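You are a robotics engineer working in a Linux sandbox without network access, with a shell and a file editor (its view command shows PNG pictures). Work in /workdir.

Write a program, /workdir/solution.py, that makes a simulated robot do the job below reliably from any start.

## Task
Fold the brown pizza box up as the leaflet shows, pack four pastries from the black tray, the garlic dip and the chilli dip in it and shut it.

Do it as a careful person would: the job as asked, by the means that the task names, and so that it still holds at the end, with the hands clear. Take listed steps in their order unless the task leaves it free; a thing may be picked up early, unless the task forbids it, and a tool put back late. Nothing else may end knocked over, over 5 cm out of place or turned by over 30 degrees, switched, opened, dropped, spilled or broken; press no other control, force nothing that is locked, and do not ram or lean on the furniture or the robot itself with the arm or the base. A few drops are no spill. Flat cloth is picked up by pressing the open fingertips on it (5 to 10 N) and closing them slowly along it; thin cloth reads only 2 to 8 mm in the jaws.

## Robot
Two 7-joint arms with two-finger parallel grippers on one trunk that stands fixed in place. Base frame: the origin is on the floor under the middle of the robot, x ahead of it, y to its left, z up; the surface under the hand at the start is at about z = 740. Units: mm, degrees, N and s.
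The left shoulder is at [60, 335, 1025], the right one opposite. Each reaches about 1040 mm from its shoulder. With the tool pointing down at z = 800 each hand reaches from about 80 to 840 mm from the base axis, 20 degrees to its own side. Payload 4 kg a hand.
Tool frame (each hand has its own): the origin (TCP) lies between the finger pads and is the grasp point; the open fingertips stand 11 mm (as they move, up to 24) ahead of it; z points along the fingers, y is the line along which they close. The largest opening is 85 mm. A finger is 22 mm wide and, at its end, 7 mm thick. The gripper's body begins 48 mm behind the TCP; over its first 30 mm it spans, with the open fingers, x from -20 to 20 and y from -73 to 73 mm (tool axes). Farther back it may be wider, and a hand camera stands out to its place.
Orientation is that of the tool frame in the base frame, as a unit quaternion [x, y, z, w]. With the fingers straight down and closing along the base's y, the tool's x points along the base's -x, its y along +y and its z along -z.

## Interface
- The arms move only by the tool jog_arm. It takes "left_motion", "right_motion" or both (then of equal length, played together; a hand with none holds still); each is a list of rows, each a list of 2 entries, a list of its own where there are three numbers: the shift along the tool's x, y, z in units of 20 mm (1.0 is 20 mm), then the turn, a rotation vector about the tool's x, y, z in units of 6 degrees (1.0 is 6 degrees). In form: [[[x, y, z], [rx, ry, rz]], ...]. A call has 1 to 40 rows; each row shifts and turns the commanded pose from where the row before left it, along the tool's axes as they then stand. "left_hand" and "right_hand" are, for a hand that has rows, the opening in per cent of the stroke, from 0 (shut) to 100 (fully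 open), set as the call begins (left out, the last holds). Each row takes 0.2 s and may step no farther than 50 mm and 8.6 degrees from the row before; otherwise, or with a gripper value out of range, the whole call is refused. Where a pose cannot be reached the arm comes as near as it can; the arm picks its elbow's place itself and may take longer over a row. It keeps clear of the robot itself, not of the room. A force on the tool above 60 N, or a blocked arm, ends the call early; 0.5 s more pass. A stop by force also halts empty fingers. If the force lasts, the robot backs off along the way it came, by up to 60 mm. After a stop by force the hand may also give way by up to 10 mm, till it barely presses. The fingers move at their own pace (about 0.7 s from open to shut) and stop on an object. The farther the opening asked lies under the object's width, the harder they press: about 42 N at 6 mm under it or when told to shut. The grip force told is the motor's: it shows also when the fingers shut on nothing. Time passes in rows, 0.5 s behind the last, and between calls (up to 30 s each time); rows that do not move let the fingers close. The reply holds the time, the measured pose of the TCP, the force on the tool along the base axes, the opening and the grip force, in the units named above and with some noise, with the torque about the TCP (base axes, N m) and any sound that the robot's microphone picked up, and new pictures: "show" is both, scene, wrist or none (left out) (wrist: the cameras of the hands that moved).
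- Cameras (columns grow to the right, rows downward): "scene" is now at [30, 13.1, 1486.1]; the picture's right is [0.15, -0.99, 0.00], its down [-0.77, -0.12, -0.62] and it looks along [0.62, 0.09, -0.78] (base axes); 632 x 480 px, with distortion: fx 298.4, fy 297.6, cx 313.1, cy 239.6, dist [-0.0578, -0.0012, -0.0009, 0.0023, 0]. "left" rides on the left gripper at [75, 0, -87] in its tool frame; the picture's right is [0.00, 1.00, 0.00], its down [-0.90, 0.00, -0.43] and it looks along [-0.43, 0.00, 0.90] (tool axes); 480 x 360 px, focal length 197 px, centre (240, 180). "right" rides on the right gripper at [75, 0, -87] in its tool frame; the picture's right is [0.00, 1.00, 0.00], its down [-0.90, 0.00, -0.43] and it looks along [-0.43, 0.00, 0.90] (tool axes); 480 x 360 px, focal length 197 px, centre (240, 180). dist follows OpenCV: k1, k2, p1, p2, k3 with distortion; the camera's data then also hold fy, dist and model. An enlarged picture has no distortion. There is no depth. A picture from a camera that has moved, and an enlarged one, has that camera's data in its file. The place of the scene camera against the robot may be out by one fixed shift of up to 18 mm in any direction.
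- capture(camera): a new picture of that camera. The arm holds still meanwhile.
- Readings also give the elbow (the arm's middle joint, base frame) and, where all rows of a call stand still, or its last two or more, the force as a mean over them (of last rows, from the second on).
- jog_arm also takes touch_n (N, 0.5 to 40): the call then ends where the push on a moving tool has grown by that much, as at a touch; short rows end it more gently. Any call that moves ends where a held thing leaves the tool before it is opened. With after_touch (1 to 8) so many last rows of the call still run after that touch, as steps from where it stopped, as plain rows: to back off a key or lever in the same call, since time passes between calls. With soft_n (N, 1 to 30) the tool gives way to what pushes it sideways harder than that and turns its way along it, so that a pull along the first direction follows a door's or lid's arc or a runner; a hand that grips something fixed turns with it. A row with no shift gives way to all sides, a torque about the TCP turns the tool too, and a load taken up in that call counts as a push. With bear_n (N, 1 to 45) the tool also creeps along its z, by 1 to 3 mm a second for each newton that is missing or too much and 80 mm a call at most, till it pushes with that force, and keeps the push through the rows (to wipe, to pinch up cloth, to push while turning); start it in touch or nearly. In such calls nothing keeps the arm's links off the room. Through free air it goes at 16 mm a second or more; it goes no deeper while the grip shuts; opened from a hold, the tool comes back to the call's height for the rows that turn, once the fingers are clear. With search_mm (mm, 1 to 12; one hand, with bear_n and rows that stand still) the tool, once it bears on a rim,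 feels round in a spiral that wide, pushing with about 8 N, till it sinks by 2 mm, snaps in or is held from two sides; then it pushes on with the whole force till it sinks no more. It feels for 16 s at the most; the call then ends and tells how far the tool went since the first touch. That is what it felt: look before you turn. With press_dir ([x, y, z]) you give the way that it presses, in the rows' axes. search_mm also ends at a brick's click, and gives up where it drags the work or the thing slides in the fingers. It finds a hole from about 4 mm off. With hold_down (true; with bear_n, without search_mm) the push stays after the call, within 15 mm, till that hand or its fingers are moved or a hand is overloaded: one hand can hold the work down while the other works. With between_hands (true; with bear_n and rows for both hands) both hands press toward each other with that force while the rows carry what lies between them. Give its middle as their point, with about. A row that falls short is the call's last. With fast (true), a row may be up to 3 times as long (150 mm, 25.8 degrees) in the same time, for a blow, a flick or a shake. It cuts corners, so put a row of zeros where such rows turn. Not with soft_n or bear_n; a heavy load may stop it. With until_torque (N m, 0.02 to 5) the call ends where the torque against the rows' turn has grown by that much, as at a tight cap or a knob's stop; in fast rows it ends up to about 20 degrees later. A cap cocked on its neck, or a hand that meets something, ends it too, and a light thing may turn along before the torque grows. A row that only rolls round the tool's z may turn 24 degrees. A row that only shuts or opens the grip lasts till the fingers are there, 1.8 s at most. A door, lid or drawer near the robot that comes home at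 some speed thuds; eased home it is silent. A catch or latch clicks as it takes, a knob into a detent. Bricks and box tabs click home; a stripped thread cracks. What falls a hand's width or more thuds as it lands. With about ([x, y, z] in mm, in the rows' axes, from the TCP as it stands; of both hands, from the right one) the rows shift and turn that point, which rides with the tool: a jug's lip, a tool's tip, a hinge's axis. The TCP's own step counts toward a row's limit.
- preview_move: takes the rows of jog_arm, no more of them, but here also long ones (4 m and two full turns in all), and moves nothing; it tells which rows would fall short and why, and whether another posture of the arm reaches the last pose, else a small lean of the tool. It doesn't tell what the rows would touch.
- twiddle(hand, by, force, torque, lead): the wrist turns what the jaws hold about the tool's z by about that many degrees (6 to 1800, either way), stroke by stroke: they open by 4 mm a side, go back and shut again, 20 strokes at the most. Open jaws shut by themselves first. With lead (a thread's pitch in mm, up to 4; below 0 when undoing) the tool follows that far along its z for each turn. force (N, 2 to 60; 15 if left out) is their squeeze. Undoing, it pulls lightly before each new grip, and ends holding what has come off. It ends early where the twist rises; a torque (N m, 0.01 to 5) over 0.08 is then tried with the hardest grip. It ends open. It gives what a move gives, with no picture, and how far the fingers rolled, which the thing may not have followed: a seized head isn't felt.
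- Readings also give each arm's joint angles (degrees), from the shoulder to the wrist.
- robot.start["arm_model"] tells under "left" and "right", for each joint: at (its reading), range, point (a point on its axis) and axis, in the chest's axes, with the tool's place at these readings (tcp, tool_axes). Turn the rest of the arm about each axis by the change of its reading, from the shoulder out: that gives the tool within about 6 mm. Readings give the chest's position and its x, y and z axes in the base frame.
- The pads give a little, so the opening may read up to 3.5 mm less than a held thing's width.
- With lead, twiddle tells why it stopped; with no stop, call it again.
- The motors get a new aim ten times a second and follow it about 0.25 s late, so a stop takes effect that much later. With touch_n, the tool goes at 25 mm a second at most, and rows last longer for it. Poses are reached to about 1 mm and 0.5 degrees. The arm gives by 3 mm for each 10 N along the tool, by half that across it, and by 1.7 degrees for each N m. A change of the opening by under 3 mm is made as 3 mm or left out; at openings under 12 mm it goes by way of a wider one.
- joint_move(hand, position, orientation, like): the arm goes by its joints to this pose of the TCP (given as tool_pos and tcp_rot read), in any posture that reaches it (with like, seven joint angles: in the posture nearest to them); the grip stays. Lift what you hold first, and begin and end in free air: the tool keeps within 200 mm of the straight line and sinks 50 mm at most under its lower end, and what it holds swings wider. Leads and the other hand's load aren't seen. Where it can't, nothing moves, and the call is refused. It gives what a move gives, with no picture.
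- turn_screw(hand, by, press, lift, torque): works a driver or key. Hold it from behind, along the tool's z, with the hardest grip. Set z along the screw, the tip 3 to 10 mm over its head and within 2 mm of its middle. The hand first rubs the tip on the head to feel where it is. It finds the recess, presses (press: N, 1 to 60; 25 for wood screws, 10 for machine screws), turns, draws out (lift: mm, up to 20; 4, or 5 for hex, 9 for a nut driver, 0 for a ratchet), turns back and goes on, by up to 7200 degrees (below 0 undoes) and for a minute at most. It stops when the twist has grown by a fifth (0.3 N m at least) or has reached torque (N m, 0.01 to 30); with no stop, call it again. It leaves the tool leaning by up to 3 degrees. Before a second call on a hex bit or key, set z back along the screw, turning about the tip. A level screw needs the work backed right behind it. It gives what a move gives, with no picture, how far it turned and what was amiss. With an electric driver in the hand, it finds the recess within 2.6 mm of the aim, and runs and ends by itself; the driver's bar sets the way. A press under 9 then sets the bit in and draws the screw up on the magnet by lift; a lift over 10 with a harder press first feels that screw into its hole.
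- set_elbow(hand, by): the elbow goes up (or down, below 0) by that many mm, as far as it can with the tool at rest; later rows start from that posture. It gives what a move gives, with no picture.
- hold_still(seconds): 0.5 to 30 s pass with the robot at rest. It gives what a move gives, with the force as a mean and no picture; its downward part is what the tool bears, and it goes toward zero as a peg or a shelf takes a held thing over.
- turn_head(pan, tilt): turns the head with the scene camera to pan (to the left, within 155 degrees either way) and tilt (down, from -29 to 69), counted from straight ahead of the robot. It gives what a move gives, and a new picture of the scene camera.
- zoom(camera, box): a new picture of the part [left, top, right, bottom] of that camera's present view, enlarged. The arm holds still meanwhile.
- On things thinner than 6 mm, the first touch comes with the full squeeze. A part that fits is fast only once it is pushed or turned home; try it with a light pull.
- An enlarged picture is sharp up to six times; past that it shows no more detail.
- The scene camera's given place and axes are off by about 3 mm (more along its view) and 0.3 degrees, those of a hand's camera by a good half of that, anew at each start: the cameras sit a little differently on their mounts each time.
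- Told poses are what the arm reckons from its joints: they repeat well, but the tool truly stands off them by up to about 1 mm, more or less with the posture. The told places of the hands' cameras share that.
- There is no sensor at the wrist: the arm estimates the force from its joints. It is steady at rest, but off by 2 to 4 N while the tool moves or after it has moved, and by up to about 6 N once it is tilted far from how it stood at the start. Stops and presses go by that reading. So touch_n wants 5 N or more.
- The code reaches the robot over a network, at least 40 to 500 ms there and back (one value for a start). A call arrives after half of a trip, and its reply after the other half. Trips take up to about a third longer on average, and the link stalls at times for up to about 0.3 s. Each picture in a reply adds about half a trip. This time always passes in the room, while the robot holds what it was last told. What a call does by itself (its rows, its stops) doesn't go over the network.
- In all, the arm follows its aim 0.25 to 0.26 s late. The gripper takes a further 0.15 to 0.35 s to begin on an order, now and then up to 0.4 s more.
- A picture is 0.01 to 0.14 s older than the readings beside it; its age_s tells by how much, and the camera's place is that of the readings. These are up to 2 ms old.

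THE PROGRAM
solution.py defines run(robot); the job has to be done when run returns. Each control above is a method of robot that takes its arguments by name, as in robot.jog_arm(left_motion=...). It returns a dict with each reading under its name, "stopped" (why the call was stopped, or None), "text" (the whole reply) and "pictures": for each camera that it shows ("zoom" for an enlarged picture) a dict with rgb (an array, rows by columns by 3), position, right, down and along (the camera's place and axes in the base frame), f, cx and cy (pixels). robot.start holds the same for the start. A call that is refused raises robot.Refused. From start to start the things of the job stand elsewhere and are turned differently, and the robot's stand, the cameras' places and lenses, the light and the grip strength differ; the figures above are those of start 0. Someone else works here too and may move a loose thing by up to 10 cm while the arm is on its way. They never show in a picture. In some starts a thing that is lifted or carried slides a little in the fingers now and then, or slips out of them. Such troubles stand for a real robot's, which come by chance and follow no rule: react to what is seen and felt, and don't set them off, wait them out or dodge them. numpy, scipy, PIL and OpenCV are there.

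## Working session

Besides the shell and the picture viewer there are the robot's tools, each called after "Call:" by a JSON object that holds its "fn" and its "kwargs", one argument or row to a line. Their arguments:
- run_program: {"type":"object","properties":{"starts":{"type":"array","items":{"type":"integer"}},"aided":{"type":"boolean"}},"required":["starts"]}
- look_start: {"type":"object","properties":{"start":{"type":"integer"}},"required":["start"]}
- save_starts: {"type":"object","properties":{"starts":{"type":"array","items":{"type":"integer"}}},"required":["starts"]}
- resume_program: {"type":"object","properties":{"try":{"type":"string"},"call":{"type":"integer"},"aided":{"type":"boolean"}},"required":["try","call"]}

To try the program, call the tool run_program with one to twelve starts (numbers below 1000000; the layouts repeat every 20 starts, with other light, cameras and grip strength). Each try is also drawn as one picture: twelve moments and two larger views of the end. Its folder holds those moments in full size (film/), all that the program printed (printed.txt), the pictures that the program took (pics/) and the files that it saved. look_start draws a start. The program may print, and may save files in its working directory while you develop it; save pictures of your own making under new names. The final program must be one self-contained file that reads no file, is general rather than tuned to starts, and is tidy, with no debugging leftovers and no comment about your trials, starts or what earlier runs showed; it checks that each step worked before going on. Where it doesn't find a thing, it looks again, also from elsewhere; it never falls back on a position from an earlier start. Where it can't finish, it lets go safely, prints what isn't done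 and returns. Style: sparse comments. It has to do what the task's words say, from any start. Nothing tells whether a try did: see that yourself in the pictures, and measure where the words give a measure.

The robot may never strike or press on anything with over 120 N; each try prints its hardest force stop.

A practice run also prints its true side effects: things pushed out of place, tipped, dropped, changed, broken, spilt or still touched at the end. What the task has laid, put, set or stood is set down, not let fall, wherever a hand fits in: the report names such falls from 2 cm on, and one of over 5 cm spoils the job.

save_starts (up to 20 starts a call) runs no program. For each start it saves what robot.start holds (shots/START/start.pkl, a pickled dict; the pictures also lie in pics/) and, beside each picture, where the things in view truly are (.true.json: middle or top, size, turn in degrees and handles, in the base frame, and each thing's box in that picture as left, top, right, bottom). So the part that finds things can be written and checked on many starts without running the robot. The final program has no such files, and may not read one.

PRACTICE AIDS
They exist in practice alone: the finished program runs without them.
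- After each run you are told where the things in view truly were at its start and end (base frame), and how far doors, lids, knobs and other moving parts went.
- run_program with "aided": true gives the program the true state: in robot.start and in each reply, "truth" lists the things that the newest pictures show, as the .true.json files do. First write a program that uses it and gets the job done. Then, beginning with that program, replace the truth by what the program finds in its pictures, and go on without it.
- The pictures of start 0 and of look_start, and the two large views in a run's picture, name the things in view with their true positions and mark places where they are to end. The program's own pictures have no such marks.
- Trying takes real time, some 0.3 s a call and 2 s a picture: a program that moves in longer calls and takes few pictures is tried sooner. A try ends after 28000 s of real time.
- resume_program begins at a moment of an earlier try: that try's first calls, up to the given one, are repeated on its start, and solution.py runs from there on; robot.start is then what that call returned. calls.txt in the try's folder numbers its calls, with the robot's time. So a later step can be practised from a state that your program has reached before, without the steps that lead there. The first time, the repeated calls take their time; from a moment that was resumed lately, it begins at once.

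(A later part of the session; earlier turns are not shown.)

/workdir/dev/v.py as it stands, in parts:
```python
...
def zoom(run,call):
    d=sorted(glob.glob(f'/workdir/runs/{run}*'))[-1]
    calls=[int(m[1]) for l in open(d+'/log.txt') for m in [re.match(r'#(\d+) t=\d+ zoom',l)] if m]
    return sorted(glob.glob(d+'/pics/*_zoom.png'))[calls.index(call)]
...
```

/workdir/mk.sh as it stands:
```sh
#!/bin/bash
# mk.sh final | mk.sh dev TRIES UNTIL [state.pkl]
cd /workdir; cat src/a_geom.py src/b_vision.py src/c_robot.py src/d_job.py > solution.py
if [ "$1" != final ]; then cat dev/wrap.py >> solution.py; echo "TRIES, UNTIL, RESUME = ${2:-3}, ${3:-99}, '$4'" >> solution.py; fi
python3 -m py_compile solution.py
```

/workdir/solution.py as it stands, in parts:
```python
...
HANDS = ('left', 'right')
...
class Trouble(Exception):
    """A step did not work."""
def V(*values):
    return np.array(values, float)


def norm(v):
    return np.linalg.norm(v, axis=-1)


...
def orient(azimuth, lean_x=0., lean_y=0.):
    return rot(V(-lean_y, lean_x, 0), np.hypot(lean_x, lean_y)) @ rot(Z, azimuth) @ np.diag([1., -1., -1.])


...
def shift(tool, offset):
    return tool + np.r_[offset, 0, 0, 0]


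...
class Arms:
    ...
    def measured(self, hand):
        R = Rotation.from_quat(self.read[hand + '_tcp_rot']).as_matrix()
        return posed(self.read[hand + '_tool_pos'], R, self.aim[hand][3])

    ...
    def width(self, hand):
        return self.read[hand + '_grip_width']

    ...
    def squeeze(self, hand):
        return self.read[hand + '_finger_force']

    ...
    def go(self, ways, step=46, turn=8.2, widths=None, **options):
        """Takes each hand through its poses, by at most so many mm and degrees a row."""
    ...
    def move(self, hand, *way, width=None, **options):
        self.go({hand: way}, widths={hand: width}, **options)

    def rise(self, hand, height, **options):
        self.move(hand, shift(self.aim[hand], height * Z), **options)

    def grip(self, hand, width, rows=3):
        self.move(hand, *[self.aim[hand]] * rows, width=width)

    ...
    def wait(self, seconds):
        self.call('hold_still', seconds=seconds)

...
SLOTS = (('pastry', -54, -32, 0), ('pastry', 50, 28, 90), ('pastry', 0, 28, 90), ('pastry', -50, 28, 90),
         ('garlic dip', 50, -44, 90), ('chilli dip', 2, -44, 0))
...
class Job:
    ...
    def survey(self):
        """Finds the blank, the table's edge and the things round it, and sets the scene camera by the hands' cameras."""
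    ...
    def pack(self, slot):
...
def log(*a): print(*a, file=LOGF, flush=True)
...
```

View /tmp/a.png

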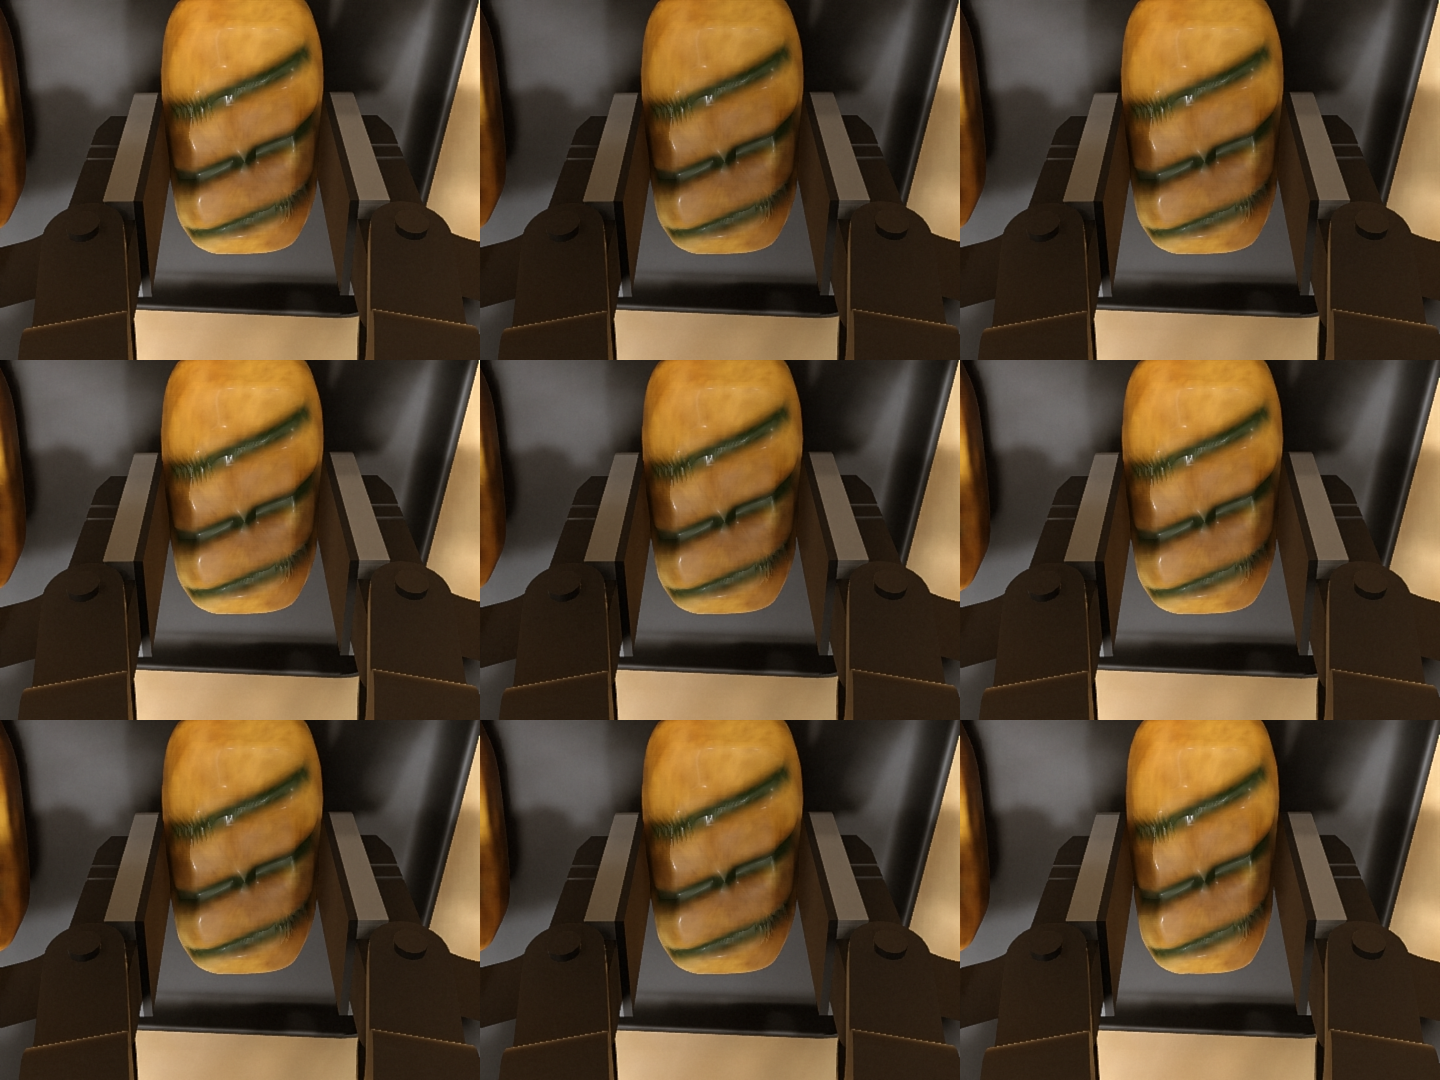

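```bash
cd /workdir; for d in runs/04[0-3]_*; do echo $d; grep SERIES $d/log.txt | cut -c1-330; done
```

```text
runs/040_start100
SERIES 36 5  29.2/27 31.6/0 31.6/1 31.6/1 31.6/0 31.6/1 [-2.1 -0.7 -1.3]
SERIES 36 5  30.0/3 30.0/2 30.0/2 30.0/2 30.0/3 30.0/2 [-1.3 -0.8  0.2]
SERIES 36 5  31.2/1 31.2/1 31.2/1 31.2/1 31.2/1 31.2/1 [-2.  -0.1 -1.8]
SERIES 36 5  31.2/1 31.6/1 31.6/1 31.6/0 31.6/0 31.6/0 [-1.9  0.1 -1.2]
SERIES 36 5  29.6/3 30.0/2 30.0/3 30.0/2 30.0/2 30.0/2 [-2.8  0.6 -1.2]
SERIES 36 5  31.2/0 31.2/0 31.2/0 31.2/0 31.2/0 31.2/0 [-3.3 -0.2 -1.9]
SERIES 36 4  32.4/0 32.4/0 32.4/0 32.4/0 32.4/0 32.4/0 [-3.3 -0.2 -1.9]
SERIES 36 4  32.4/0 32.4/0 32.4/0 32.4/0 32.4/0 32.4/0 [-3.3 -0.1 -2. ]
SERIES 36 4  32.4/0 32.4/0 32.4/0 32.4/0 32.4/0 32.4/0 [-3.2  0.  -1.9]
SERIES 36 4  32.4/0 32.4/0 32.4/0 32.4/0 32.4/0 32.4/0 [-3.3  0.  -2. ]
SERIES 36 4  32.4/0 32.4/0 32.4/0 32.4/0 32.4/0 32.4/0 [-3.3  0.  -1.9]
SERIES 36 4  32.4/0 32.4/0 32.4/0 32.4/0 32.4/0 32.4/0 [-3.2  0.  -1.9]
SERIES 36 3  33.1/0 33.1/0 33.1/0 33.1/0 33.1/0 33.1/0 [-3.3 -0.1 -1.9]
SERIES 36 3  33.1/0 33.1/0 33.1/0 33.1/0 33.1/0 33.1/0 [-3.3 -0.2 -2. ]
SERIES 36 3  33.1/0 33.1/0 33.1/0 33.1/0 33.1/0 33.1/0 [-3.3 -0.1 -2. ]
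SERIES 36 3  33.1/0 33.1/0 33.1/0 33.1/0 33.1/0 33.1/0 [-3.2 -0.1 -2. ]
SERIES 36 3  33.1/0 33.1/0 33.1/0 33.1/0 33.1/0 33.1/0 [-3.2 -0.1 -1.9]
SERIES 36 3  33.1/0 33.1/0 33.1/0 33.1/0 33.1/0 33.1/0 [-3.3  0.  -2. ]
SERIES 44 6  42.0/14 42.0/14 42.0/14 42.0/14 42.0/14 42.0/14 [-0.6 -1.  -1.6]
SERIES 44 6  42.0/14 42.0/15 42.0/15 42.0/14 42.0/14 42.0/14 [-0.8 -1.   1.9]
SERIES 44 6  42.0/13 42.0/15 42.0/14 42.0/14 42.0/14 42.0/14 [0.6 0.9 0.1]
SERIES 44 6  42.0/14 42.0/14 42.0/14 42.0/14 42.0/15 42.0/15 [-1.5 -1.4  1.9]
SERIES 44 4.5  42.4/10 42.4/9 42.4/9 42.4/9 42.4/9 42.4/10 [-0.7  0.6  0.1]
SERIES 44 4.5  42.8/8 42.8/8 42.8/8 42.8/8 42.8/8 42.8/8 [-0.8  0.6  0.6]
SERIES 44 4.5  42.8/7 42.8/8 42.8/8 42.8/7 42.8/8 42.8/7 [-0.2 -0.9 -0.3]
SERIES 44 4.5  42.4/10 42.4/10 42.4/10 42.4/10 42.4/10 42.4/10 [-0.2 -1.  -0.1]
SERIES 44 3  42.8/5 42.8/5 42.8/5 42.8/5 42.8/6 42.8/6 [-0.2 -1.  -0.3]
SERIES 44 3  43.2/4 43.2/4 43.2/4 43.2/5 43.2/5 43.2/4 [-0.2 -1.   0.1]
SERIES 44 3  51.2/0 42.4/4 42.4/3 42.4/3 42.4/3 42.4/4 [-1.1  0.  -0.5]
SERIES 44 3  42.4/3 42.4/3 42.4/4 42.4/3 42.4/4 42.4/4 [-1.   0.  -0.2]
SERIES 44 6  42.4/13 42.4/13 42.4/13 42.4/13 42.4/13 42.4/13 [0.9 0.1 1. ]
SERIES 44 6  42.0/14 42.0/14 42.0/14 42.0/14 42.0/14 42.0/14 [1. 0. 0.]
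SERIES 44 6  42.0/14 42.0/14 42.0/14 42.0/14 42.0/14 42.0/14 [0.9 0.1 2.5]
SERIES 44 6  42.0/14 42.0/14 42.0/14 42.0/14 42.0/14 42.0/14 [0.6 0.3 0.5]
SERIES 44 4.5  42.4/10 42.4/10 42.4/10 42.4/10 42.4/10 42.4/10 [0.  0.3 2.4]
SERIES 44 4.5  42.8/8 42.8/8 42.8/8 42.8/8 42.8/8 42.8/8 [-0.2  0.8  1. ]
SERIES 44 4.5  42.8/7 42.8/7 42.8/8 42.8/8 42.8/8 42.8/8 [ 0.3  0.1 -0.6]
SERIES 44 4.5  42.4/10 42.4/10 42.4/10 42.4/10 42.4/10 42.4/10 [0.1 0.3 2.8]
SERIES 44 3  41.2/0 41.2/0 41.2/0 41.2/0 41.2/0 41.2/0 [-0.7 -0.3 -0.8]
SERIES 44 3  41.2/0 41.2/0 41.2/0 41.2/0 41.2/0 41.2/0 [-1.   0.4 -0.1]
SERIES 44 3  41.2/0 41.2/0 41.2/0 41.2/0 41.2/0 41.2/0 [-0.2 -0.6 -0.8]
SERIES 44 3  41.2/0 41.2/0 41.2/0 41.2/0 41.2/0 41.2/0 [-0.5  0.3 -0.2]
runs/040_start38
SERIES 36 5  32.9/3 32.9/3 32.9/3 32.9/3 32.9/3 32.9/3 [-1.3  0.   0.1]
SERIES 36 5  32.9/3 32.9/4 32.9/3 32.9/3 32.9/3 32.9/3 [-0.6  0.6  0.7]
SERIES 36 5  32.9/3 32.9/3 32.9/4 32.9/3 32.9/3 32.9/3 [ 0.3 -0.5  0.8]
SERIES 36 5  32.9/3 32.9/4 32.9/3 32.9/3 32.9/3 32.9/4 [-0.4 -0.1  1.8]
SERIES 36 5  32.9/3 32.9/3 32.9/4 32.9/3 32.9/3 32.9/3 [0.5 0.  1.3]
SERIES 36 5  32.9/3 32.9/3 32.9/3 32.9/3 32.9/3 32.9/3 [ 0.2 -0.4  2.4]
SERIES 36 4  32.9/3 32.9/3 32.9/3 32.9/3 32.9/3 32.9/3 [-0.7  0.   1.2]
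SERIES 36 4  32.9/3 32.9/3 32.9/3 32.9/3 32.9/3 32.9/3 [-0.5  0.5  1. ]
SERIES 36 4  32.9/3 32.9/3 32.9/3 32.9/3 32.9/3 32.9/4 [-0.7  0.7  0.5]
SERIES 36 4  32.9/3 32.9/3 32.9/3 32.9/3 32.9/3 32.9/3 [-0.4  0.6  1.8]
SERIES 36 4  32.9/3 32.9/3 32.9/3 32.9/3 32.9/3 32.9/3 [-1.3  0.9  0.8]
SERIES 36 4  32.9/3 32.9/3 32.9/3 32.9/3 32.9/3 32.9/3 [-0.5  0.3  0.8]
SERIES 36 3  33.6/2 33.6/2 33.6/2 33.6/2 33.6/2 33.6/3 [0.2 0.1 1.1]
SERIES 36 3  33.6/2 33.6/2 33.6/2 33.6/2 33.6/2 33.6/2 [ 0.   0.8 -0.3]
SERIES 36 3  31.2/22 34.1/1 34.1/0 34.1/1 34.1/1 34.1/1 [-1.2  0.4 -0.6]
SERIES 36 3  33.6/2 33.6/2 33.6/2 33.6/2 33.6/1 33.6/1 [-1.1  0.4  0.1]
SERIES 36 3  33.1/10 34.1/1 34.1/1 34.1/1 34.1/1 34.1/1 [0.4 1.5 0.8]
SERIES 36 3  33.6/2 33.6/1 33.6/2 33.6/1 33.6/1 33.6/2 [0.4 1.5 1.3]
SERIES 44 6  42.5/11 42.5/11 42.5/11 42.5/11 42.5/11 42.5/11 [ 0.2  1.9 -0.9]
SERIES 44 6  42.5/11 42.5/11 42.5/11 42.5/11 42.5/12 42.5/11 [ 0.5  0.7 -0.8]
SERIES 44 6  42.5/12 42.5/12 42.5/11 42.5/11 42.5/11 42.5/11 [-0.1  0.5 -0.7]
SERIES 44 6  42.5/11 42.5/11 42.5/11 42.5/12 42.5/11 42.5/11 [1.4 1.8 2. ]
SERIES 44 4.5  42.5/7 42.5/7 42.5/7 42.5/7 42.5/7 42.5/7 [2.1 1.4 0.4]
SERIES 44 4.5  42.5/6 42.5/6 42.5/6 42.5/6 42.5/7 42.5/6 [1.9 1.5 0.3]
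SERIES 44 4.5  42.5/6 42.5/6 42.5/6 42.5/7 42.5/6 42.5/6 [-0.7  0.7 -0.4]
SERIES 44 4.5  42.5/6 42.5/6 42.5/6 42.5/6 42.5/5 42.5/6 [-0.9  0.5 -0.8]
SERIES 44 3  42.7/5 42.7/4 42.7/4 42.7/4 42.7/4 42.7/4 [ 0.8  1.1 -1.2]
SERIES 44 3  42.7/3 42.7/4 42.7/3 42.7/3 42.7/4 42.7/4 [ 0.8  1.2 -1.3]
SERIES 44 3  42.7/3 42.7/3 42.7/3 42.7/3 42.7/3 42.7/3 [ 0.8  0.9 -1.4]
SERIES 44 3  42.7/3 42.7/3 42.7/3 42.7/3 42.7/3 42.7/3 [ 0.7  1.2 -1.5]
SERIES 44 6  42.5/12 42.5/11 42.5/11 42.5/12 42.5/11 42.5/11 [0.  0.  0.1]
SERIES 44 6  42.5/11 42.5/11 42.5/11 42.5/11 42.5/11 42.5/11 [ 0.  -0.2  0.2]
SERIES 44 6  42.5/11 42.5/11 42.5/11 42.5/12 42.5/12 42.5/12 [ 0.1 -0.1  0.3]
SERIES 44 6  42.5/11 42.5/11 42.5/12 42.5/11 42.5/12 42.5/12 [0.  0.  0.3]
SERIES 44 4.5  42.5/8 42.5/8 42.5/8 42.5/8 42.5/7 42.5/8 [ 0.  -0.2  0.5]
SERIES 44 4.5  42.7/6 42.7/6 42.7/6 42.7/6 42.7/6 42.7/7 [1.  1.3 0. ]
SERIES 44 4.5  42.7/6 42.7/6 42.7/6 42.7/6 42.7/6 42.7/6 [ 0.8  1.5 -0.1]
SERIES 44 4.5  42.7/6 42.7/7 42.7/6 42.7/6 42.7/6 42.7/6 [ 0.8  0.2 -1. ]
SERIES 44 3  42.7/4 42.7/4 42.7/4 42.7/4 42.7/4 42.7/4 [0.  0.8 0. ]
SERIES 44 3  43.2/3 43.2/3 43.2/3 43.2/3 43.2/4 43.2/3 [ 0.   0.9 -0.5]
SERIES 44 3  43.2/3 43.2/3 43.2/3 43.2/3 43.2/4 43.2/3 [ 0.9  1.7 -1.9]
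SERIES 44 3  43.2/3 43.2/3 43.2/3 43.2/3 43.2/3 43.2/4 [ 0.7  1.7 -0.9]
runs/041_start38
SERIES 36 1.30:34.1/2 1.30:34.1/2 1.30:34.1/2 1.30:34.1/2 1.30:34.1/2 1.30:34.1/2 1.30:34.1/2 1.30:34.1/2 1.30:34.1/2 1.30:34.1/2 1.30:34.1/2 1.30:34.1/2 1.30:34.1/2 1.30:34.1/2 1.30:34.1/2 1.30:34.1/2 1.30:34.1/2 1.30:34.1/2 1.30:34.1/2 1.30:34.1/2 1.30:34.1/2 1.30:34.1/2 1.30:34.1/2 1.30:34.1/2 1.30:34.1/2 1.30:34.1/2
SERIES 36 1.30:33.6/2 1.30:33.6/2 1.30:33.6/2 1.30:33.6/2 1.30:33.6/2 1.30:33.6/2 1.30:33.6/2 1.30:33.6/2 1.30:33.6/2 1.30:33.6/2 1.30:33.6/2 1.30:33.6/2 1.30:33.6/2 1.30:33.6/2 1.30:33.6/2 1.30:33.6/2 1.30:33.6/2 1.30:33.6/2 1.30:33.6/2 1.30:33.6/2 1.30:33.6/2 1.30:33.6/2 1.30:33.6/2 1.30:33.6/2 1.30:33.6/2 1.30:33.6/2
SERIES 36 1.30:34.1/2 1.30:34.1/2 1.30:34.1/2 1.30:34.1/2 1.30:34.1/2 1.30:34.1/2 1.30:34.1/2 1.30:34.1/2 1.30:34.1/2 1.30:34.1/2 1.30:34.1/2 1.30:34.1/2 1.30:34.1/2 1.30:34.1/2 1.30:34.1/2 1.30:34.1/2 1.30:34.1/2 1.30:34.1/2 1.30:34.1/2 1.30:34.1/2 1.30:34.1/2 1.30:34.1/2 1.30:34.1/2 1.30:34.1/2 1.30:34.1/2 1.30:34.1/2
SERIES 36 1.30:33.6/2 1.30:33.6/2 1.30:33.6/2 1.30:33.6/2 1.30:33.6/2 1.30:33.6/2 1.30:33.6/2 1.30:33.6/2 1.30:33.6/2 1.30:33.6/2 1.30:33.6/2 1.30:33.6/2 1.30:33.6/2 1.30:33.6/2 1.30:33.6/2 1.30:33.6/2 1.30:33.6/2 1.30:33.6/2 1.30:33.6/2 1.30:33.6/2 1.30:33.6/2 1.30:33.6/2 1.30:33.6/2 1.30:33.6/2 1.30:33.6/2 1.30:33.6/2
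SERIES 36 1.30:34.1/2 1.30:34.1/2 1.30:34.1/2 1.30:34.1/2 1.30:34.1/2 1.30:34.1/2 1.30:34.1/2 1.30:34.1/2 1.30:34.1/2 1.30:34.1/2 1.30:34.1/2 1.30:34.1/2 1.30:34.1/2 1.30:34.1/2 1.30:34.1/2 1.30:34.1/2 1.30:34.1/2 1.30:34.1/2 1.30:34.1/2 1.30:34.1/2 1.30:34.1/2 1.30:34.1/2 1.30:34.1/2 1.30:34.1/2 1.30:34.1/2 1.30:34.1/2
SERIES 36 1.30:33.6/2 1.30:33.6/2 1.30:33.6/2 1.30:33.6/2 1.30:33.6/2 1.30:33.6/2 1.30:33.6/2 1.30:33.6/2 1.30:33.6/2 1.30:33.6/2 1.30:33.6/2 1.30:33.6/2 1.30:33.6/2 1.30:33.6/2 1.30:33.6/2 1.30:33.6/2 1.30:33.6/2 1.30:33.6/2 1.30:33.6/2 1.30:33.6/2 1.30:33.6/2 1.30:33.6/2 1.30:33.6/2 1.30:33.6/2 1.30:33.6/2 1.30:33.6/2
SERIES 36 1.30:34.1/2 1.30:34.1/2 1.30:34.1/2 1.30:34.1/2 1.30:34.1/2 1.30:34.1/2 1.30:34.1/2 1.30:34.1/2 1.30:34.1/2 1.30:34.1/2 1.30:34.1/2 1.30:34.1/2 1.30:34.1/2 1.30:34.1/2 1.30:34.1/2 1.30:34.1/2 1.30:34.1/2 1.30:34.1/2 1.30:34.1/2 1.30:34.1/2 1.30:34.1/2 1.30:34.1/2 1.30:34.1/2 1.30:34.1/2 1.30:34.1/2 1.30:34.1/2
runs/042_start100
SERIES (72, 33) 33.1/2@2.9 33.5/1@1.3 33.1/1@1.9 33.5/1@1.3 33.5/1@2.9 33.1/1@3.0 33.5/1@1.5 33.5/2@3.4 33.1/2@2.9 33.5/2@1.3 33.5/2@2.9 32.4/17@1.9 33.1/0@1.4 33.5/0@1.4 33.5/0@1.3 33.5/0@1.4
SERIES (54, 37.5, 33) 33.5/0@2.8 33.1/1@1.2 33.1/1@1.0 33.5/0@1.0 32.0/4@1.0 32.0/2@1.3 33.1/1@1.0 33.1/1@1.0 33.5/1@1.0 31.6/2@1.4 32.0/2@1.4 32.0/2@1.0 32.8/1@1.2 33.1/1@1.2 33.1/1@1.0 27.9/16@1.0
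SERIES (54, 37.5, 32) 32.8/2@1.2 26.8/16@1.3 32.0/1@1.2 32.4/1@0.9 32.4/0@1.2 32.4/0@1.0 32.4/0@1.2 32.4/0@1.1 32.4/0@1.0 32.4/0@1.0 32.4/0@1.0 32.4/0@1.2 32.4/0@1.1 32.4/0@1.0 32.4/0@1.2 32.4/0@1.2
SERIES (54, 35.5, 32) 36.0/1@1.4>32.0/4@1.1 36.0/1@1.2>32.0/3@1.2 36.0/1@1.2>32.0/3@1.0 36.0/1@1.1>32.0/2@1.2 36.0/1@1.2>32.0/3@1.1 36.0/1@1.2>32.0/3@1.2 36.0/1@1.6>32.0/3@1.2 32.0/3@1.2 36.0/1@1.2>32.0/3@1.0 36.0/1@1.2>32.0/3@1.4 32.0/2@1.2 32.0/3@1.1 32.0/2@1.2 36.0/1@1.2>32.0/3@1.2 32.0/3@1.1 32.0/3@1.2
runs/042_start38
SERIES (72, 33) 34.1/2@1.4 33.6/2@1.4 34.1/2@2.2 33.6/2@1.3 34.1/2@2.0 33.6/2@1.3 34.1/1@1.4 33.6/2@1.5 34.1/2@2.8 33.6/2@1.4 33.6/1@3.1 33.1/2@1.4 33.6/1@1.6 33.1/2@1.4 33.6/1@1.4 33.1/2@1.5
SERIES (54, 37.5, 33) 34.1/2@0.9 33.6/1@1.2 31.7/19@1.1 33.6/2@1.1 32.9/8@1.2 33.6/2@2.7 31.7/15@1.2 33.1/2@1.1 34.1/2@1.0 33.6/2@0.9 34.1/2@1.0 33.6/2@1.2 34.1/2@1.0 33.6/2@1.0 34.1/1@1.1 33.6/1@1.2
SERIES (54, 37.5, 32) 33.1/2@1.2 33.1/2@1.2 33.1/3@1.2 32.9/3@0.9 32.9/2@1.1 32.9/2@1.2 32.9/7@0.9 33.1/3@1.1 32.9/3@1.0 32.9/2@1.1 33.1/3@1.8 32.9/2@1.2 32.9/2@1.1 33.1/2@2.8 33.1/3@1.1 32.9/2@1.0
SERIES (54, 35.5, 32) 33.1/2@0.9 32.9/3@1.1 32.9/3@0.9 32.9/3@1.2 33.1/3@1.1 35.5/1@1.3>33.1/3@1.1 36.0/1@1.1>32.9/2@1.0 32.9/3@0.9 32.9/3@1.0 33.1/3@1.1 32.9/3@1.4 32.9/3@1.0 32.9/2@0.9 35.5/1@1.1>32.9/3@1.0 35.5/1@1.2>32.9/3@1.1 32.9/3@1.2
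runs/043_start100
SERIES (54, 36.3, 32) 36.4/0@1.2>31.6/10@1.1 36.4/0@1.2>31.6/0@1.2 36.8/0@1.2>32.0/0@1.2 36.8/0@1.4>32.0/0@1.0 36.8/0@1.1>32.0/0@1.2 36.0/0@1.2>32.0/0@1.2 36.0/0@1.2>32.4/1@1.2 36.0/0@1.2>32.4/0@1.2 36.4/0@1.3>32.4/0@1.2 36.4/0@1.4>32.4/0@1.1 36.4/0@1.2>32.4/0@1.2 36.4/0@1.2>32.4/0@1.2
SERIES (54, 35.5, 32) 35.6/0@1.2>32.4/2@1.1 35.2/0@1.2>32.4/3@1.2 36.0/0@1.2>32.4/0@1.3 35.2/0@1.3>32.0/1@2.8 36.0/0@1.2>32.4/1@1.3 35.2/0@1.3>32.4/0@1.3 35.2/0@1.2>31.2/2@1.2 35.6/0@1.4>32.4/1@1.3 36.0/0@1.3>32.4/1@1.3 35.2/0@1.4>30.8/2@1.2 35.6/0@1.2>31.2/2@1.3 35.6/0@1.2>32.4/1@1.3
SERIES (54, 35, 31.5) 35.6/1@1.2>31.6/4@1.0 35.6/1@1.2>31.6/3@1.2 35.6/0@1.1>32.0/4@1.2 36.0/1@1.4>32.0/3@1.1 34.8/1@1.4>32.0/3@0.9 35.2/1@1.2>32.0/3@1.2 35.2/1@1.3>32.0/3@1.2 35.2/1@1.2>32.0/3@1.1 35.2/1@1.2>32.0/3@1.1 35.2/1@1.2>32.0/3@1.2 35.2/1@1.2>32.0/3@1.2 35.2/1@1.1>32.0/2@1.2
SERIES (54, 34.4, 31) 33.1/2@1.4>31.6/4@1.1 34.5/1@1.2>31.6/4@1.1 34.8/0@1.2>32.0/3@1.2 35.2/1@1.2>31.2/4@1.2 33.1/1@1.4>31.2/4@1.0 34.5/1@1.2>30.4/20@1.0 34.5/0@1.1>31.6/0@1.3 34.5/0@1.2>31.6/0@1.3 34.5/0@1.2>31.6/0@1.3 34.5/0@1.2>31.6/0@1.3 34.5/0@1.1>31.6/0@1.3 34.5/0@1.2>31.6/0@1.2
SERIES (62, 43.6, 39) 43.9/0@1.2>42.4/10@1.2 43.6/0@1.2>42.4/12@1.8 43.6/1@1.2>42.4/11@1.2 43.6/0@1.2>42.4/11@1.2 43.6/0@1.4>42.4/12@1.9 43.6/1@1.4>42.4/11@1.2 43.6/1@1.3>42.4/11@1.0 43.6/0@1.1>42.4/11@1.2 43.6/0@1.4>42.4/12@2.1 43.6/1@1.2>42.4/11@1.3 43.6/0@1.4>42.4/12@1.1 43.6/0@1.2>42.4/11@1.2
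SERIES (62, 42.8, 39) 43.6/1@1.4>42.4/12@1.7 43.6/1@1.1>42.4/11@1.2 43.6/0@1.2>42.4/12@1.8 43.6/1@1.2>42.4/11@1.2 43.6/0@1.1>42.4/12@1.8 43.6/0@1.4>42.4/11@1.6 43.6/0@1.2>42.4/12@1.7 43.6/1@1.2>42.4/11@1.2 43.6/1@1.2>42.4/11@1.1 43.6/0@1.2>42.4/12@1.8 43.6/0@1.1>42.4/11@1.2 43.6/0@1.1>42.4/12@1.8
runs/043_start102
SERIES (54, 36.3, 32) 36.3/0@1.3>28.5/26@1.1 36.3/0@1.3>32.4/0@1.1 36.3/0@1.3>32.4/0@1.3 36.3/0@1.4>32.4/0@1.3 36.3/0@1.3>32.4/0@1.4 36.3/0@1.4>32.4/0@1.1 36.3/0@1.3>32.4/0@1.1 36.3/0@1.3>32.4/0@1.4 36.3/0@1.4>32.4/0@1.1 36.3/0@1.3>32.4/0@1.3 36.3/0@1.4>32.4/0@1.3 36.3/0@1.3>32.4/0@1.3
SERIES (54, 35.5, 32) 35.5/0@1.3>32.8/0@2.9 35.5/0@1.3>32.0/0@1.5 35.5/0@1.3>32.0/1@1.4 35.9/0@1.3>32.0/0@1.4 35.9/0@1.3>32.0/0@1.4 35.9/0@1.2>32.0/0@1.5 35.9/0@1.3>32.4/0@1.3 35.1/0@1.5>32.4/0@1.4 35.1/0@1.5>32.4/0@1.4 35.1/0@1.6>32.4/0@1.4 35.5/0@1.4>32.4/0@1.3 35.5/0@1.5>32.8/0@1.4
SERIES (54, 35, 31.5) 40.6/29@1.7>35.1/18@2.0 37.1/9@2.0>35.1/17@1.8 37.1/10@2.0>35.1/16@1.8 37.4/8@1.5>34.7/20@1.2 36.3/11@1.5>33.5/6@1.7 35.9/3@1.5>31.6/25@1.1 35.5/3@1.5>29.2/28@1.2 35.1/0@1.4>31.2/0@1.4 35.1/0@1.5>31.2/0@1.5 35.1/0@1.3>31.2/0@1.4 35.1/0@1.5>31.2/0@1.4 35.1/0@1.5>31.2/0@1.4
SERIES (54, 34.4, 31) 34.7/1@1.5>31.2/4@1.4 34.7/0@1.3>31.2/4@1.6 34.7/1@1.3>30.8/5@1.5 35.1/1@1.3>31.6/0@2.8 34.3/0@1.3>31.6/1@1.4 34.3/0@1.3>31.6/0@1.4 34.3/0@1.3>31.6/0@1.5 34.7/0@1.6>30.8/1@1.4 34.7/0@1.4>31.2/0@1.4 34.7/0@1.3>31.2/1@1.4 33.9/0@1.3>31.2/0@1.4 34.3/0@1.3>31.6/0@1.4
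SERIES (62, 43.6, 39) 44.5/0@1.5>41.7/14@1.4 43.7/0@1.3>42.1/12@1.3 44.1/0@1.4>42.1/12@1.3 44.1/0@1.3>42.1/12@1.3 44.1/0@1.3>42.1/11@1.3 44.1/0@1.3>42.1/12@1.3 44.1/0@1.3>41.7/11@1.4 44.1/0@1.4>41.7/12@1.3 44.1/0@1.3>41.7/12@1.3 44.1/0@1.5>41.7/12@1.3 44.1/0@1.2>42.1/12@1.3 44.1/0@1.6>41.7/11@1.3
SERIES (62, 42.8, 39) 43.3/0@1.5>42.1/14@2.1 43.3/1@1.3>42.1/11@2.0 43.3/0@1.4>42.1/14@1.8 43.3/0@1.4>42.1/10@2.1 43.3/0@1.3>42.1/13@2.1 43.3/0@1.5>42.1/11@1.9 43.3/0@1.3>41.7/13@1.9 43.3/1@1.3>42.1/11@1.9 43.3/0@1.5>42.1/11@1.7 43.3/1@1.6>42.1/10@1.9 43.3/0@1.3>42.1/11@1.9 43.3/0@1.5>41.7/13@1.9
```

```bash
cd /workdir
cat > dev/q4.py <<'E'

def run(robot):
    job = Job(robot); job.survey(); arms = job.arms
    used = []
    outside = job.outside
    job.outside = lambda *a: [t for t in outside(*a) if all(norm(t[:2] - u[:2]) > 25 for u in used)]
    def probe(hand, tool, opening, width):
        second = len(used) % 2
        used.append(tool)
        arms.move(hand, shift(tool, 45 * Z), width=opening)
        arms.move(hand, shift(tool, 30 * Z), tool, step=10)
        across, out = orient(*tool[3:])[:, 1], []
        def note(t0): return f"{arms.width(hand):.1f}/{arms.squeeze(hand):.1f}" + ('!' if arms.read['t'] - t0 > 2 else '')
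        for k in range(10):
            at = shift(tool, across * (1.2, 0, -1.2, 0)[k % 4])
            arms.move(hand, at, width=54)
            t0 = arms.read['t']; arms.grip(hand, 34.5, 1); s = note(t0)
            try:
                arms.taken_at[hand] = at[2]
                arms.move(hand, shift(at, 6 * Z), step=3)
                if second:
                    t0 = arms.read['t']; arms.grip(hand, 31.4, 1); s += '>' + note(t0)
                elif k == 9:
                    arms.move(hand, shift(at, 40 * Z), shift(at, V(0, 100, 60)), shift(at, V(0, -100, 60)), shift(at, 40 * Z), step=35, show='wrist')
                    m = arms.measured(hand)
                    t = min((t for t in arms.read['truth'] if t['name'] == 'pastry'), key=lambda t: norm(t['centre'] - m[:3]))
                    s += f" HELD{orient(*m[3:]).T @ (t['centre'] - m[:3])} tilt {t['tilt']} z0={at[2]:.0f}"
            except Trouble as e:
                s += ' T:' + str(e)[:30]
            arms.taken_at.pop(hand)
            arms.move(hand, at, step=6)
            out.append(s)
        log('SERIES', *out)
        arms.grip(hand, 54, 1)
        arms.rise(hand, 80)
        raise Trouble('done')
    job.grip_lightly = probe
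    for k in range(5):
        with contextlib.suppress(Trouble):
            job.pack(SLOTS[0])
E
./mk.sh dev 1 && cat dev/q4.py >> solution.py
```

```text
(no output)
```

Call:
{"fn": "run_program", "kwargs": {
  "starts": [100,102,38],
  "aided": true
}}

```text
start 100: the program ran to its end; ended at 303 s after 228 calls; force stops 0; side effects: pz roll3 broken; picture: runs/045_start100/film.png
truly, at the start (base frame, mm): brown pizza box middle [574.0, 121.0, 741.0], turned 174.0 degrees; pastry middle [722.0, 479.0, 755.0], turned 80.0 degrees; brown pizza box inside top [573.0, 120.0, 743.0], turned 174.0 degrees; pastry middle [587.0, 491.0, 755.0], turned 86.0 degrees; pastry middle [655.0, 485.0, 755.0], turned 83.0 degrees; pastry middle [519.0, 498.0, 755.0], turned 89.0 degrees; garlic dip middle [555.0, -332.0, 756.0], turned 104.0 degrees; chilli dip middle [643.0, -310.0, 756.0], turned 104.0 degrees; black tray middle [621.0, 488.0, 745.0], turned 85.0 degrees; brown pizza box right lid wing middle [436.0, -79.0, 741.0], turned to 0.0 degrees (shut 90.0, open 0.0); brown pizza box lid middle [553.0, -87.0, 741.0], turned to 0.0 degrees (shut 90.0, open 0.0); brown pizza box right back ear middle [437.0, 28.0, 741.0], turned to 0.0 degrees (shut 90.0, open 0.0); brown pizza box lid flap middle [543.0, -184.0, 741.0], turned to 0.0 degrees (shut 90.0, open 0.0); brown pizza box back wall middle [563.0, 14.0, 741.0], turned to -0.0 degrees (shut 90.0, open 0.0); brown pizza box inner wall middle [590.0, 285.0, 741.0], turned to -0.0 degrees (shut 90.0, open 0.0); brown pizza box right front ear middle [458.0, 241.0, 741.0], turned to -0.0 degrees (shut 90.0, open 0.0)
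truly, at the end (base frame, mm): brown pizza box middle [574.0, 121.0, 741.0], turned 174.0 degrees; pastry middle [587.0, 493.0, 755.0], turned 85.0 degrees; brown pizza box inside top [573.0, 120.0, 743.0], turned 174.0 degrees; pastry middle [520.0, 498.0, 755.0], turned 89.0 degrees; pastry middle [656.0, 484.0, 755.0], turned 84.0 degrees; garlic dip middle [555.0, -332.0, 756.0], turned 104.0 degrees; chilli dip middle [643.0, -310.0, 756.0], turned 104.0 degrees; pastry middle [725.0, 479.0, 755.0], turned 79.0 degrees; black tray middle [621.0, 488.0, 745.0], turned 85.0 degrees
truly, parts that move: brown pizza box right lid wing turns from 90 (shut) to 0 (open) degrees: 0 at the start, 0 to 0 on the way, 0 at the end; brown pizza box lid turns from 90 (shut) to 0 (open) degrees: 0 at the start, 0 to 0 on the way, 0 at the end; brown pizza box right back ear turns from 90 (shut) to 0 (open) degrees: 0 at the start, 0 to 0 on the way, 0 at the end; brown pizza box lid flap turns from 90 (shut) to 0 (open) degrees: 0 at the start, 0 to 0 on the way, 0 at the end; brown pizza box back wall turns from 90 (shut) to 0 (open) degrees: -0 at the start, -0 to -0 on the way, -0 at the end; brown pizza box inner wall turns from 90 (shut) to 0 (open) degrees: -0 at the start, -0 to -0 on the way, -0 at the end; brown pizza box right front ear turns from 90 (shut) to 0 (open) degrees: -0 at the start, -0 to -0 on the way, -0 at the end; brown pizza box left lid wing turns from 90 (shut) to 0 (open) degrees: 0 at the start, 0 to 0 on the way, 0 at the end

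start 102: the program ran to its end; ended at 341 s after 233 calls; force stops 0; side effects: pz roll0 broken; pz roll2 broken; picture: runs/045_start102/film.png
truly, at the start (base frame, mm): brown pizza box middle [448.0, -27.0, 741.0], turned -180.0 degrees; pastry middle [636.0, 313.0, 755.0], turned -76.0 degrees; brown pizza box inside top [448.0, -28.0, 743.0], turned -180.0 degrees; pastry middle [569.0, 300.0, 755.0], turned -79.0 degrees; pastry middle [502.0, 288.0, 755.0], turned -82.0 degrees; pastry middle [435.0, 276.0, 755.0], turned -85.0 degrees; garlic dip middle [561.0, -423.0, 756.0], turned 97.0 degrees; chilli dip middle [650.0, -411.0, 756.0], turned 97.0 degrees; black tray middle [535.0, 294.0, 745.0], turned -80.0 degrees; brown pizza box left back ear middle [576.0, -133.0, 741.0], turned to 0.0 degrees (shut 90.0, open 0.0); brown pizza box back wall middle [449.0, -134.0, 741.0], turned to -0.0 degrees (shut 90.0, open 0.0); brown pizza box left lid wing middle [566.0, -239.0, 741.0], turned to 0.0 degrees (shut 90.0, open 0.0); brown pizza box lid middle [449.0, -236.0, 741.0], turned to 0.0 degrees (shut 90.0, open 0.0); brown pizza box inner wall middle [448.0, 138.0, 741.0], turned to -0.0 degrees (shut 90.0, open 0.0); brown pizza box left side middle [576.0, -26.0, 741.0], turned to 0.0 degrees (shut 90.0, open 0.0); brown pizza box left front ear middle [575.0, 81.0, 741.0], turned to -0.0 degrees (shut 90.0, open 0.0)
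truly, at the end (base frame, mm): brown pizza box middle [448.0, -27.0, 741.0], turned -180.0 degrees; pastry middle [434.0, 276.0, 755.0], turned -85.0 degrees; brown pizza box inside top [448.0, -28.0, 743.0], turned -180.0 degrees; pastry middle [568.0, 301.0, 755.0], turned -78.0 degrees; pastry middle [503.0, 289.0, 755.0], turned -83.0 degrees; pastry middle [636.0, 310.0, 755.0], turned -76.0 degrees; garlic dip middle [561.0, -423.0, 756.0], turned 97.0 degrees; chilli dip middle [650.0, -411.0, 756.0], turned 97.0 degrees; brown pizza box lid flap middle [449.0, -333.0, 741.0], turned to 0.0 degrees (shut 90.0, open 0.0); brown pizza box right lid wing middle [332.0, -240.0, 741.0], turned to 0.0 degrees (shut 90.0, open 0.0); white tray middle [606.0, -417.0, 745.0], turned 97.0 degrees
truly, parts that move: brown pizza box left back ear turns from 90 (shut) to 0 (open) degrees: 0 at the start, 0 to 0 on the way, 0 at the end; brown pizza box back wall turns from 90 (shut) to 0 (open) degrees: -0 at the start, -0 to -0 on the way, -0 at the end; brown pizza box left lid wing turns from 90 (shut) to 0 (open) degrees: 0 at the start, 0 to 0 on the way, 0 at the end; brown pizza box lid turns from 90 (shut) to 0 (open) degrees: 0 at the start, 0 to 0 on the way, 0 at the end; brown pizza box inner wall turns from 90 (shut) to 0 (open) degrees: -0 at the start, -0 to -0 on the way, -0 at the end; brown pizza box left side turns from 90 (shut) to 0 (open) degrees: 0 at the start, 0 to 0 on the way, 0 at the end; brown pizza box left front ear turns from 90 (shut) to 0 (open) degrees: -0 at the start, -0 to -0 on the way, -0 at the end; brown pizza box lid flap turns from 90 (shut) to 0 (open) degrees: 0 at the start, 0 to 0 on the way, 0 at the end

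start 38: the program ran to its end; ended at 285 s after 225 calls; force stops 0; side effects: none; picture: runs/045_start38/film.png
truly, at the start (base frame, mm): brown pizza box middle [454.0, -78.0, 741.0], turned -5.0 degrees; pastry middle [417.0, 380.0, 755.0], turned 108.0 degrees; brown pizza box inside top [454.0, -76.0, 743.0], turned -5.0 degrees; pastry middle [615.0, 429.0, 755.0], turned 99.0 degrees; pastry middle [549.0, 412.0, 755.0], turned 102.0 degrees; pastry middle [483.0, 396.0, 755.0], turned 105.0 degrees; garlic dip middle [447.0, -390.0, 756.0], turned 115.0 degrees; chilli dip middle [529.0, -352.0, 756.0], turned 115.0 degrees; brown pizza box front wall middle [444.0, -185.0, 741.0], turned to -0.0 degrees (shut 90.0, open 0.0); brown pizza box lid flap middle [482.0, 228.0, 741.0], turned to 0.0 degrees (shut 90.0, open 0.0); brown pizza box wall top middle [441.0, -213.0, 741.0], turned to -0.0 degrees (shut 90.0, open 0.0); brown pizza box left side middle [327.0, -66.0, 741.0], turned to 0.0 degrees (shut 90.0, open 0.0); brown pizza box inner wall middle [438.0, -242.0, 741.0], turned to -0.0 degrees (shut 90.0, open 0.0); brown pizza box right side middle [580.0, -90.0, 741.0], turned to 0.0 degrees (shut 90.0, open 0.0); black tray middle [516.0, 404.0, 745.0], turned 104.0 degrees; brown pizza box back wall middle [464.0, 29.0, 741.0], turned to -0.0 degrees (shut 90.0, open 0.0)
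truly, at the end (base frame, mm): brown pizza box middle [454.0, -78.0, 741.0], turned -5.0 degrees; pastry middle [419.0, 380.0, 755.0], turned 108.0 degrees; brown pizza box inside top [454.0, -76.0, 743.0], turned -5.0 degrees; pastry middle [547.0, 413.0, 755.0], turned 102.0 degrees; pastry middle [482.0, 395.0, 755.0], turned 105.0 degrees; garlic dip middle [447.0, -390.0, 756.0], turned 115.0 degrees; chilli dip middle [529.0, -352.0, 756.0], turned 115.0 degrees; pastry middle [615.0, 429.0, 755.0], turned 99.0 degrees; white tray middle [488.0, -371.0, 745.0], turned 115.0 degrees; black tray middle [516.0, 404.0, 745.0], turned 104.0 degrees
truly, parts that move: brown pizza box front wall turns from 90 (shut) to 0 (open) degrees: -0 at the start, -0 to -0 on the way, -0 at the end; brown pizza box lid flap turns from 90 (shut) to 0 (open) degrees: 0 at the start, 0 to 0 on the way, 0 at the end; brown pizza box wall top turns from 90 (shut) to 0 (open) degrees: -0 at the start, -0 to -0 on the way, -0 at the end; brown pizza box left side turns from 90 (shut) to 0 (open) degrees: 0 at the start, 0 to 0 on the way, 0 at the end; brown pizza box inner wall turns from 90 (shut) to 0 (open) degrees: -0 at the start, -0 to -0 on the way, -0 at the end; brown pizza box right side turns from 90 (shut) to 0 (open) degrees: 0 at the start, 0 to 0 on the way, 0 at the end; brown pizza box back wall turns from 90 (shut) to 0 (open) degrees: -0 at the start, -0 to -0 on the way, -0 at the end; brown pizza box left front ear turns from 90 (shut) to 0 (open) degrees: -0 at the start, -0 to -0 on the way, -0 at the end
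```

```bash
cd /workdir; for d in runs/045_*; do echo $d; grep SERIES $d/log.txt | cut -c1-330; done
```

```text
runs/045_start100
SERIES 34.8/0.5 34.8/0.7 34.8/0.2 35.2/0.4 35.2/0.2 35.2/0.7 34.5/0.7 34.8/0.6 34.8/1.0 34.8/0.1 HELD[-0.7  0.3 14.6] tilt 0 z0=771
SERIES 35.2/0.4>32.0/2.6 34.8/0.2>32.0/2.7 34.8/1.0>32.0/3.1 34.8/0.1>32.0/3.0 34.8/1.0>32.0/3.1 34.8/0.7>32.0/2.9 34.8/0.5>32.0/2.9 34.8/0.8>32.0/2.5 34.8/0.7>32.0/2.7 34.8/0.7>32.0/3.2
SERIES 34.8/1.1 35.2/0.8 35.2/0.4 34.5/0.9 34.8/0.9 35.2/0.6 33.1/3.2 35.2/1.3 34.8/1.5 34.8/1.1 HELD[ 0.3  0.5 22. ] tilt 0 z0=776
SERIES 35.2/0.9>32.0/3.6 35.2/1.1>32.0/2.8 35.2/1.1>31.6/4.0 34.5/1.0>31.6/3.5 34.8/1.4>31.6/2.8 35.2/1.3>32.0/3.1 34.8/1.4>32.0/2.4 34.5/0.7! T:stopped in row 1 (left hand):  34.8/0.0>32.0/0.0 34.8/0.2>32.0/0.0
runs/045_start102
SERIES 34.7/0.9 34.7/0.7 35.1/1.1 35.1/1.3 34.3/1.2 34.7/0.3 34.7/1.2 33.1/2.6 35.1/0.9 35.5/1.3 HELD[-2.4  0.1 19.5] tilt 0 z0=776
SERIES 34.3/0.7>31.2/4.2 34.7/0.4>32.4/2.7 35.1/0.1 T:stopped in row 1 (left hand):  34.7/0.0>32.0/0.6 34.7/0.0>31.2/0.6 33.9/0.2>31.6/1.4 34.3/0.0>31.6/0.5 34.3/0.1>31.6/0.3 34.7/0.2>32.0/0.6 34.7/0.0>32.0/1.4
SERIES 35.1/0.3 35.1/0.8 35.1/1.2 34.3/0.8 34.7/1.4 34.7/0.9 34.7/0.3 33.1/1.6 35.1/0.3 34.3/1.1 HELD[-2.5  0.4 15.3] tilt 0 z0=771
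SERIES 34.7/1.0>30.8/4.4 34.7/0.6 T:stopped in row 1 (left hand):  34.7/0.0>32.0/1.1 34.7/0.1>32.0/0.6 34.7/0.1>32.0/0.4 34.7/0.1>31.2/0.5 33.9/0.1>31.6/0.4 34.3/0.0>31.6/0.6 34.3/0.0>31.6/0.4 34.7/0.1>32.0/0.6
runs/045_start38
SERIES 34.8/1.1 34.8/1.3 33.6/1.7 34.8/0.7 35.3/0.7 33.6/2.6 34.8/0.4 34.8/0.9 35.3/1.1 33.6/2.8 HELD[ 2.   0.4 19.2] tilt 0 z0=776
SERIES 34.8/0.5>32.9/2.3 34.8/0.8>32.4/3.2 35.3/0.5>32.4/2.9 34.8/1.1>32.9/2.7 34.8/1.0>32.9/3.0 34.8/1.2>32.9/2.6 34.8/0.7>32.4/3.5 35.3/0.2>32.4/2.9 34.8/1.2>32.9/2.7 34.8/1.2>32.9/1.9
SERIES 34.8/1.0 35.3/0.4 35.3/0.4 35.3/0.4 34.8/1.6 34.8/1.4 35.3/0.3 35.3/0.5 35.3/0.3 34.8/0.9 HELD[ 0.9  0.3 14.6] tilt 0 z0=771
SERIES 34.8/0.4>32.9/2.8 34.8/0.7>32.4/2.8 35.3/0.6>32.4/3.3 35.3/0.7>32.9/2.7 34.8/1.1>32.9/2.4 34.8/0.6>32.9/2.3 34.8/0.6>32.4/2.8 35.3/0.6>32.4/2.6 35.3/0.3>32.9/3.0 34.8/1.0>32.9/2.9
```

```bash
cd /workdir
cat > dev/q3.py <<'E'

def run(robot):
    job = Job(robot); job.survey(); arms = job.arms
    used = []
    outside = job.outside
    job.outside = lambda *a: [t for t in outside(*a) if all(norm(t[:2] - u[:2]) > 25 for u in used)]
    def probe(hand, tool, opening, width):
        used.append(tool)
        arms.move(hand, shift(tool, 45 * Z), width=opening)
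        arms.move(hand, shift(tool, 30 * Z), tool, step=10)
        other, across = HANDS[hand == 'left'], orient(*tool[3:])[:, 1]
        for k in range(12):
            at = shift(tool, across * (1.2, 0, -1.2, 0)[k % 4])
            arms.move(hand, at, width=66)
            arms.go({hand: [at], other: [shift(arms.aim[other], (20 if k % 2 else -20) * Z)]}, widths={hand: 33})
            first = f"{arms.width(hand):.1f}/{arms.squeeze(hand):.0f}"
            t0 = arms.read['t']
            ims = [robot.zoom(camera=hand, box=[160, 170, 320, 290])['pictures']['zoom']['rgb'] for _ in range(14)]
            arms.wait(.5)
            log('SERIES', len(used), k, first, f"{arms.width(hand):.1f}/{arms.squeeze(hand):.0f}", arms.read['t'] - t0)
            np.save(f'grip{len(used)}_{k:02d}.npy', np.array(ims))
        arms.grip(hand, 54, 1)
        arms.rise(hand, 80)
        raise Trouble('done')
    job.grip_lightly = probe
    for k in range(2):
        with contextlib.suppress(Trouble):
            job.pack(SLOTS[0])
E
./mk.sh dev 1 && cat dev/q3.py >> solution.py
```

```text
(no output)
```

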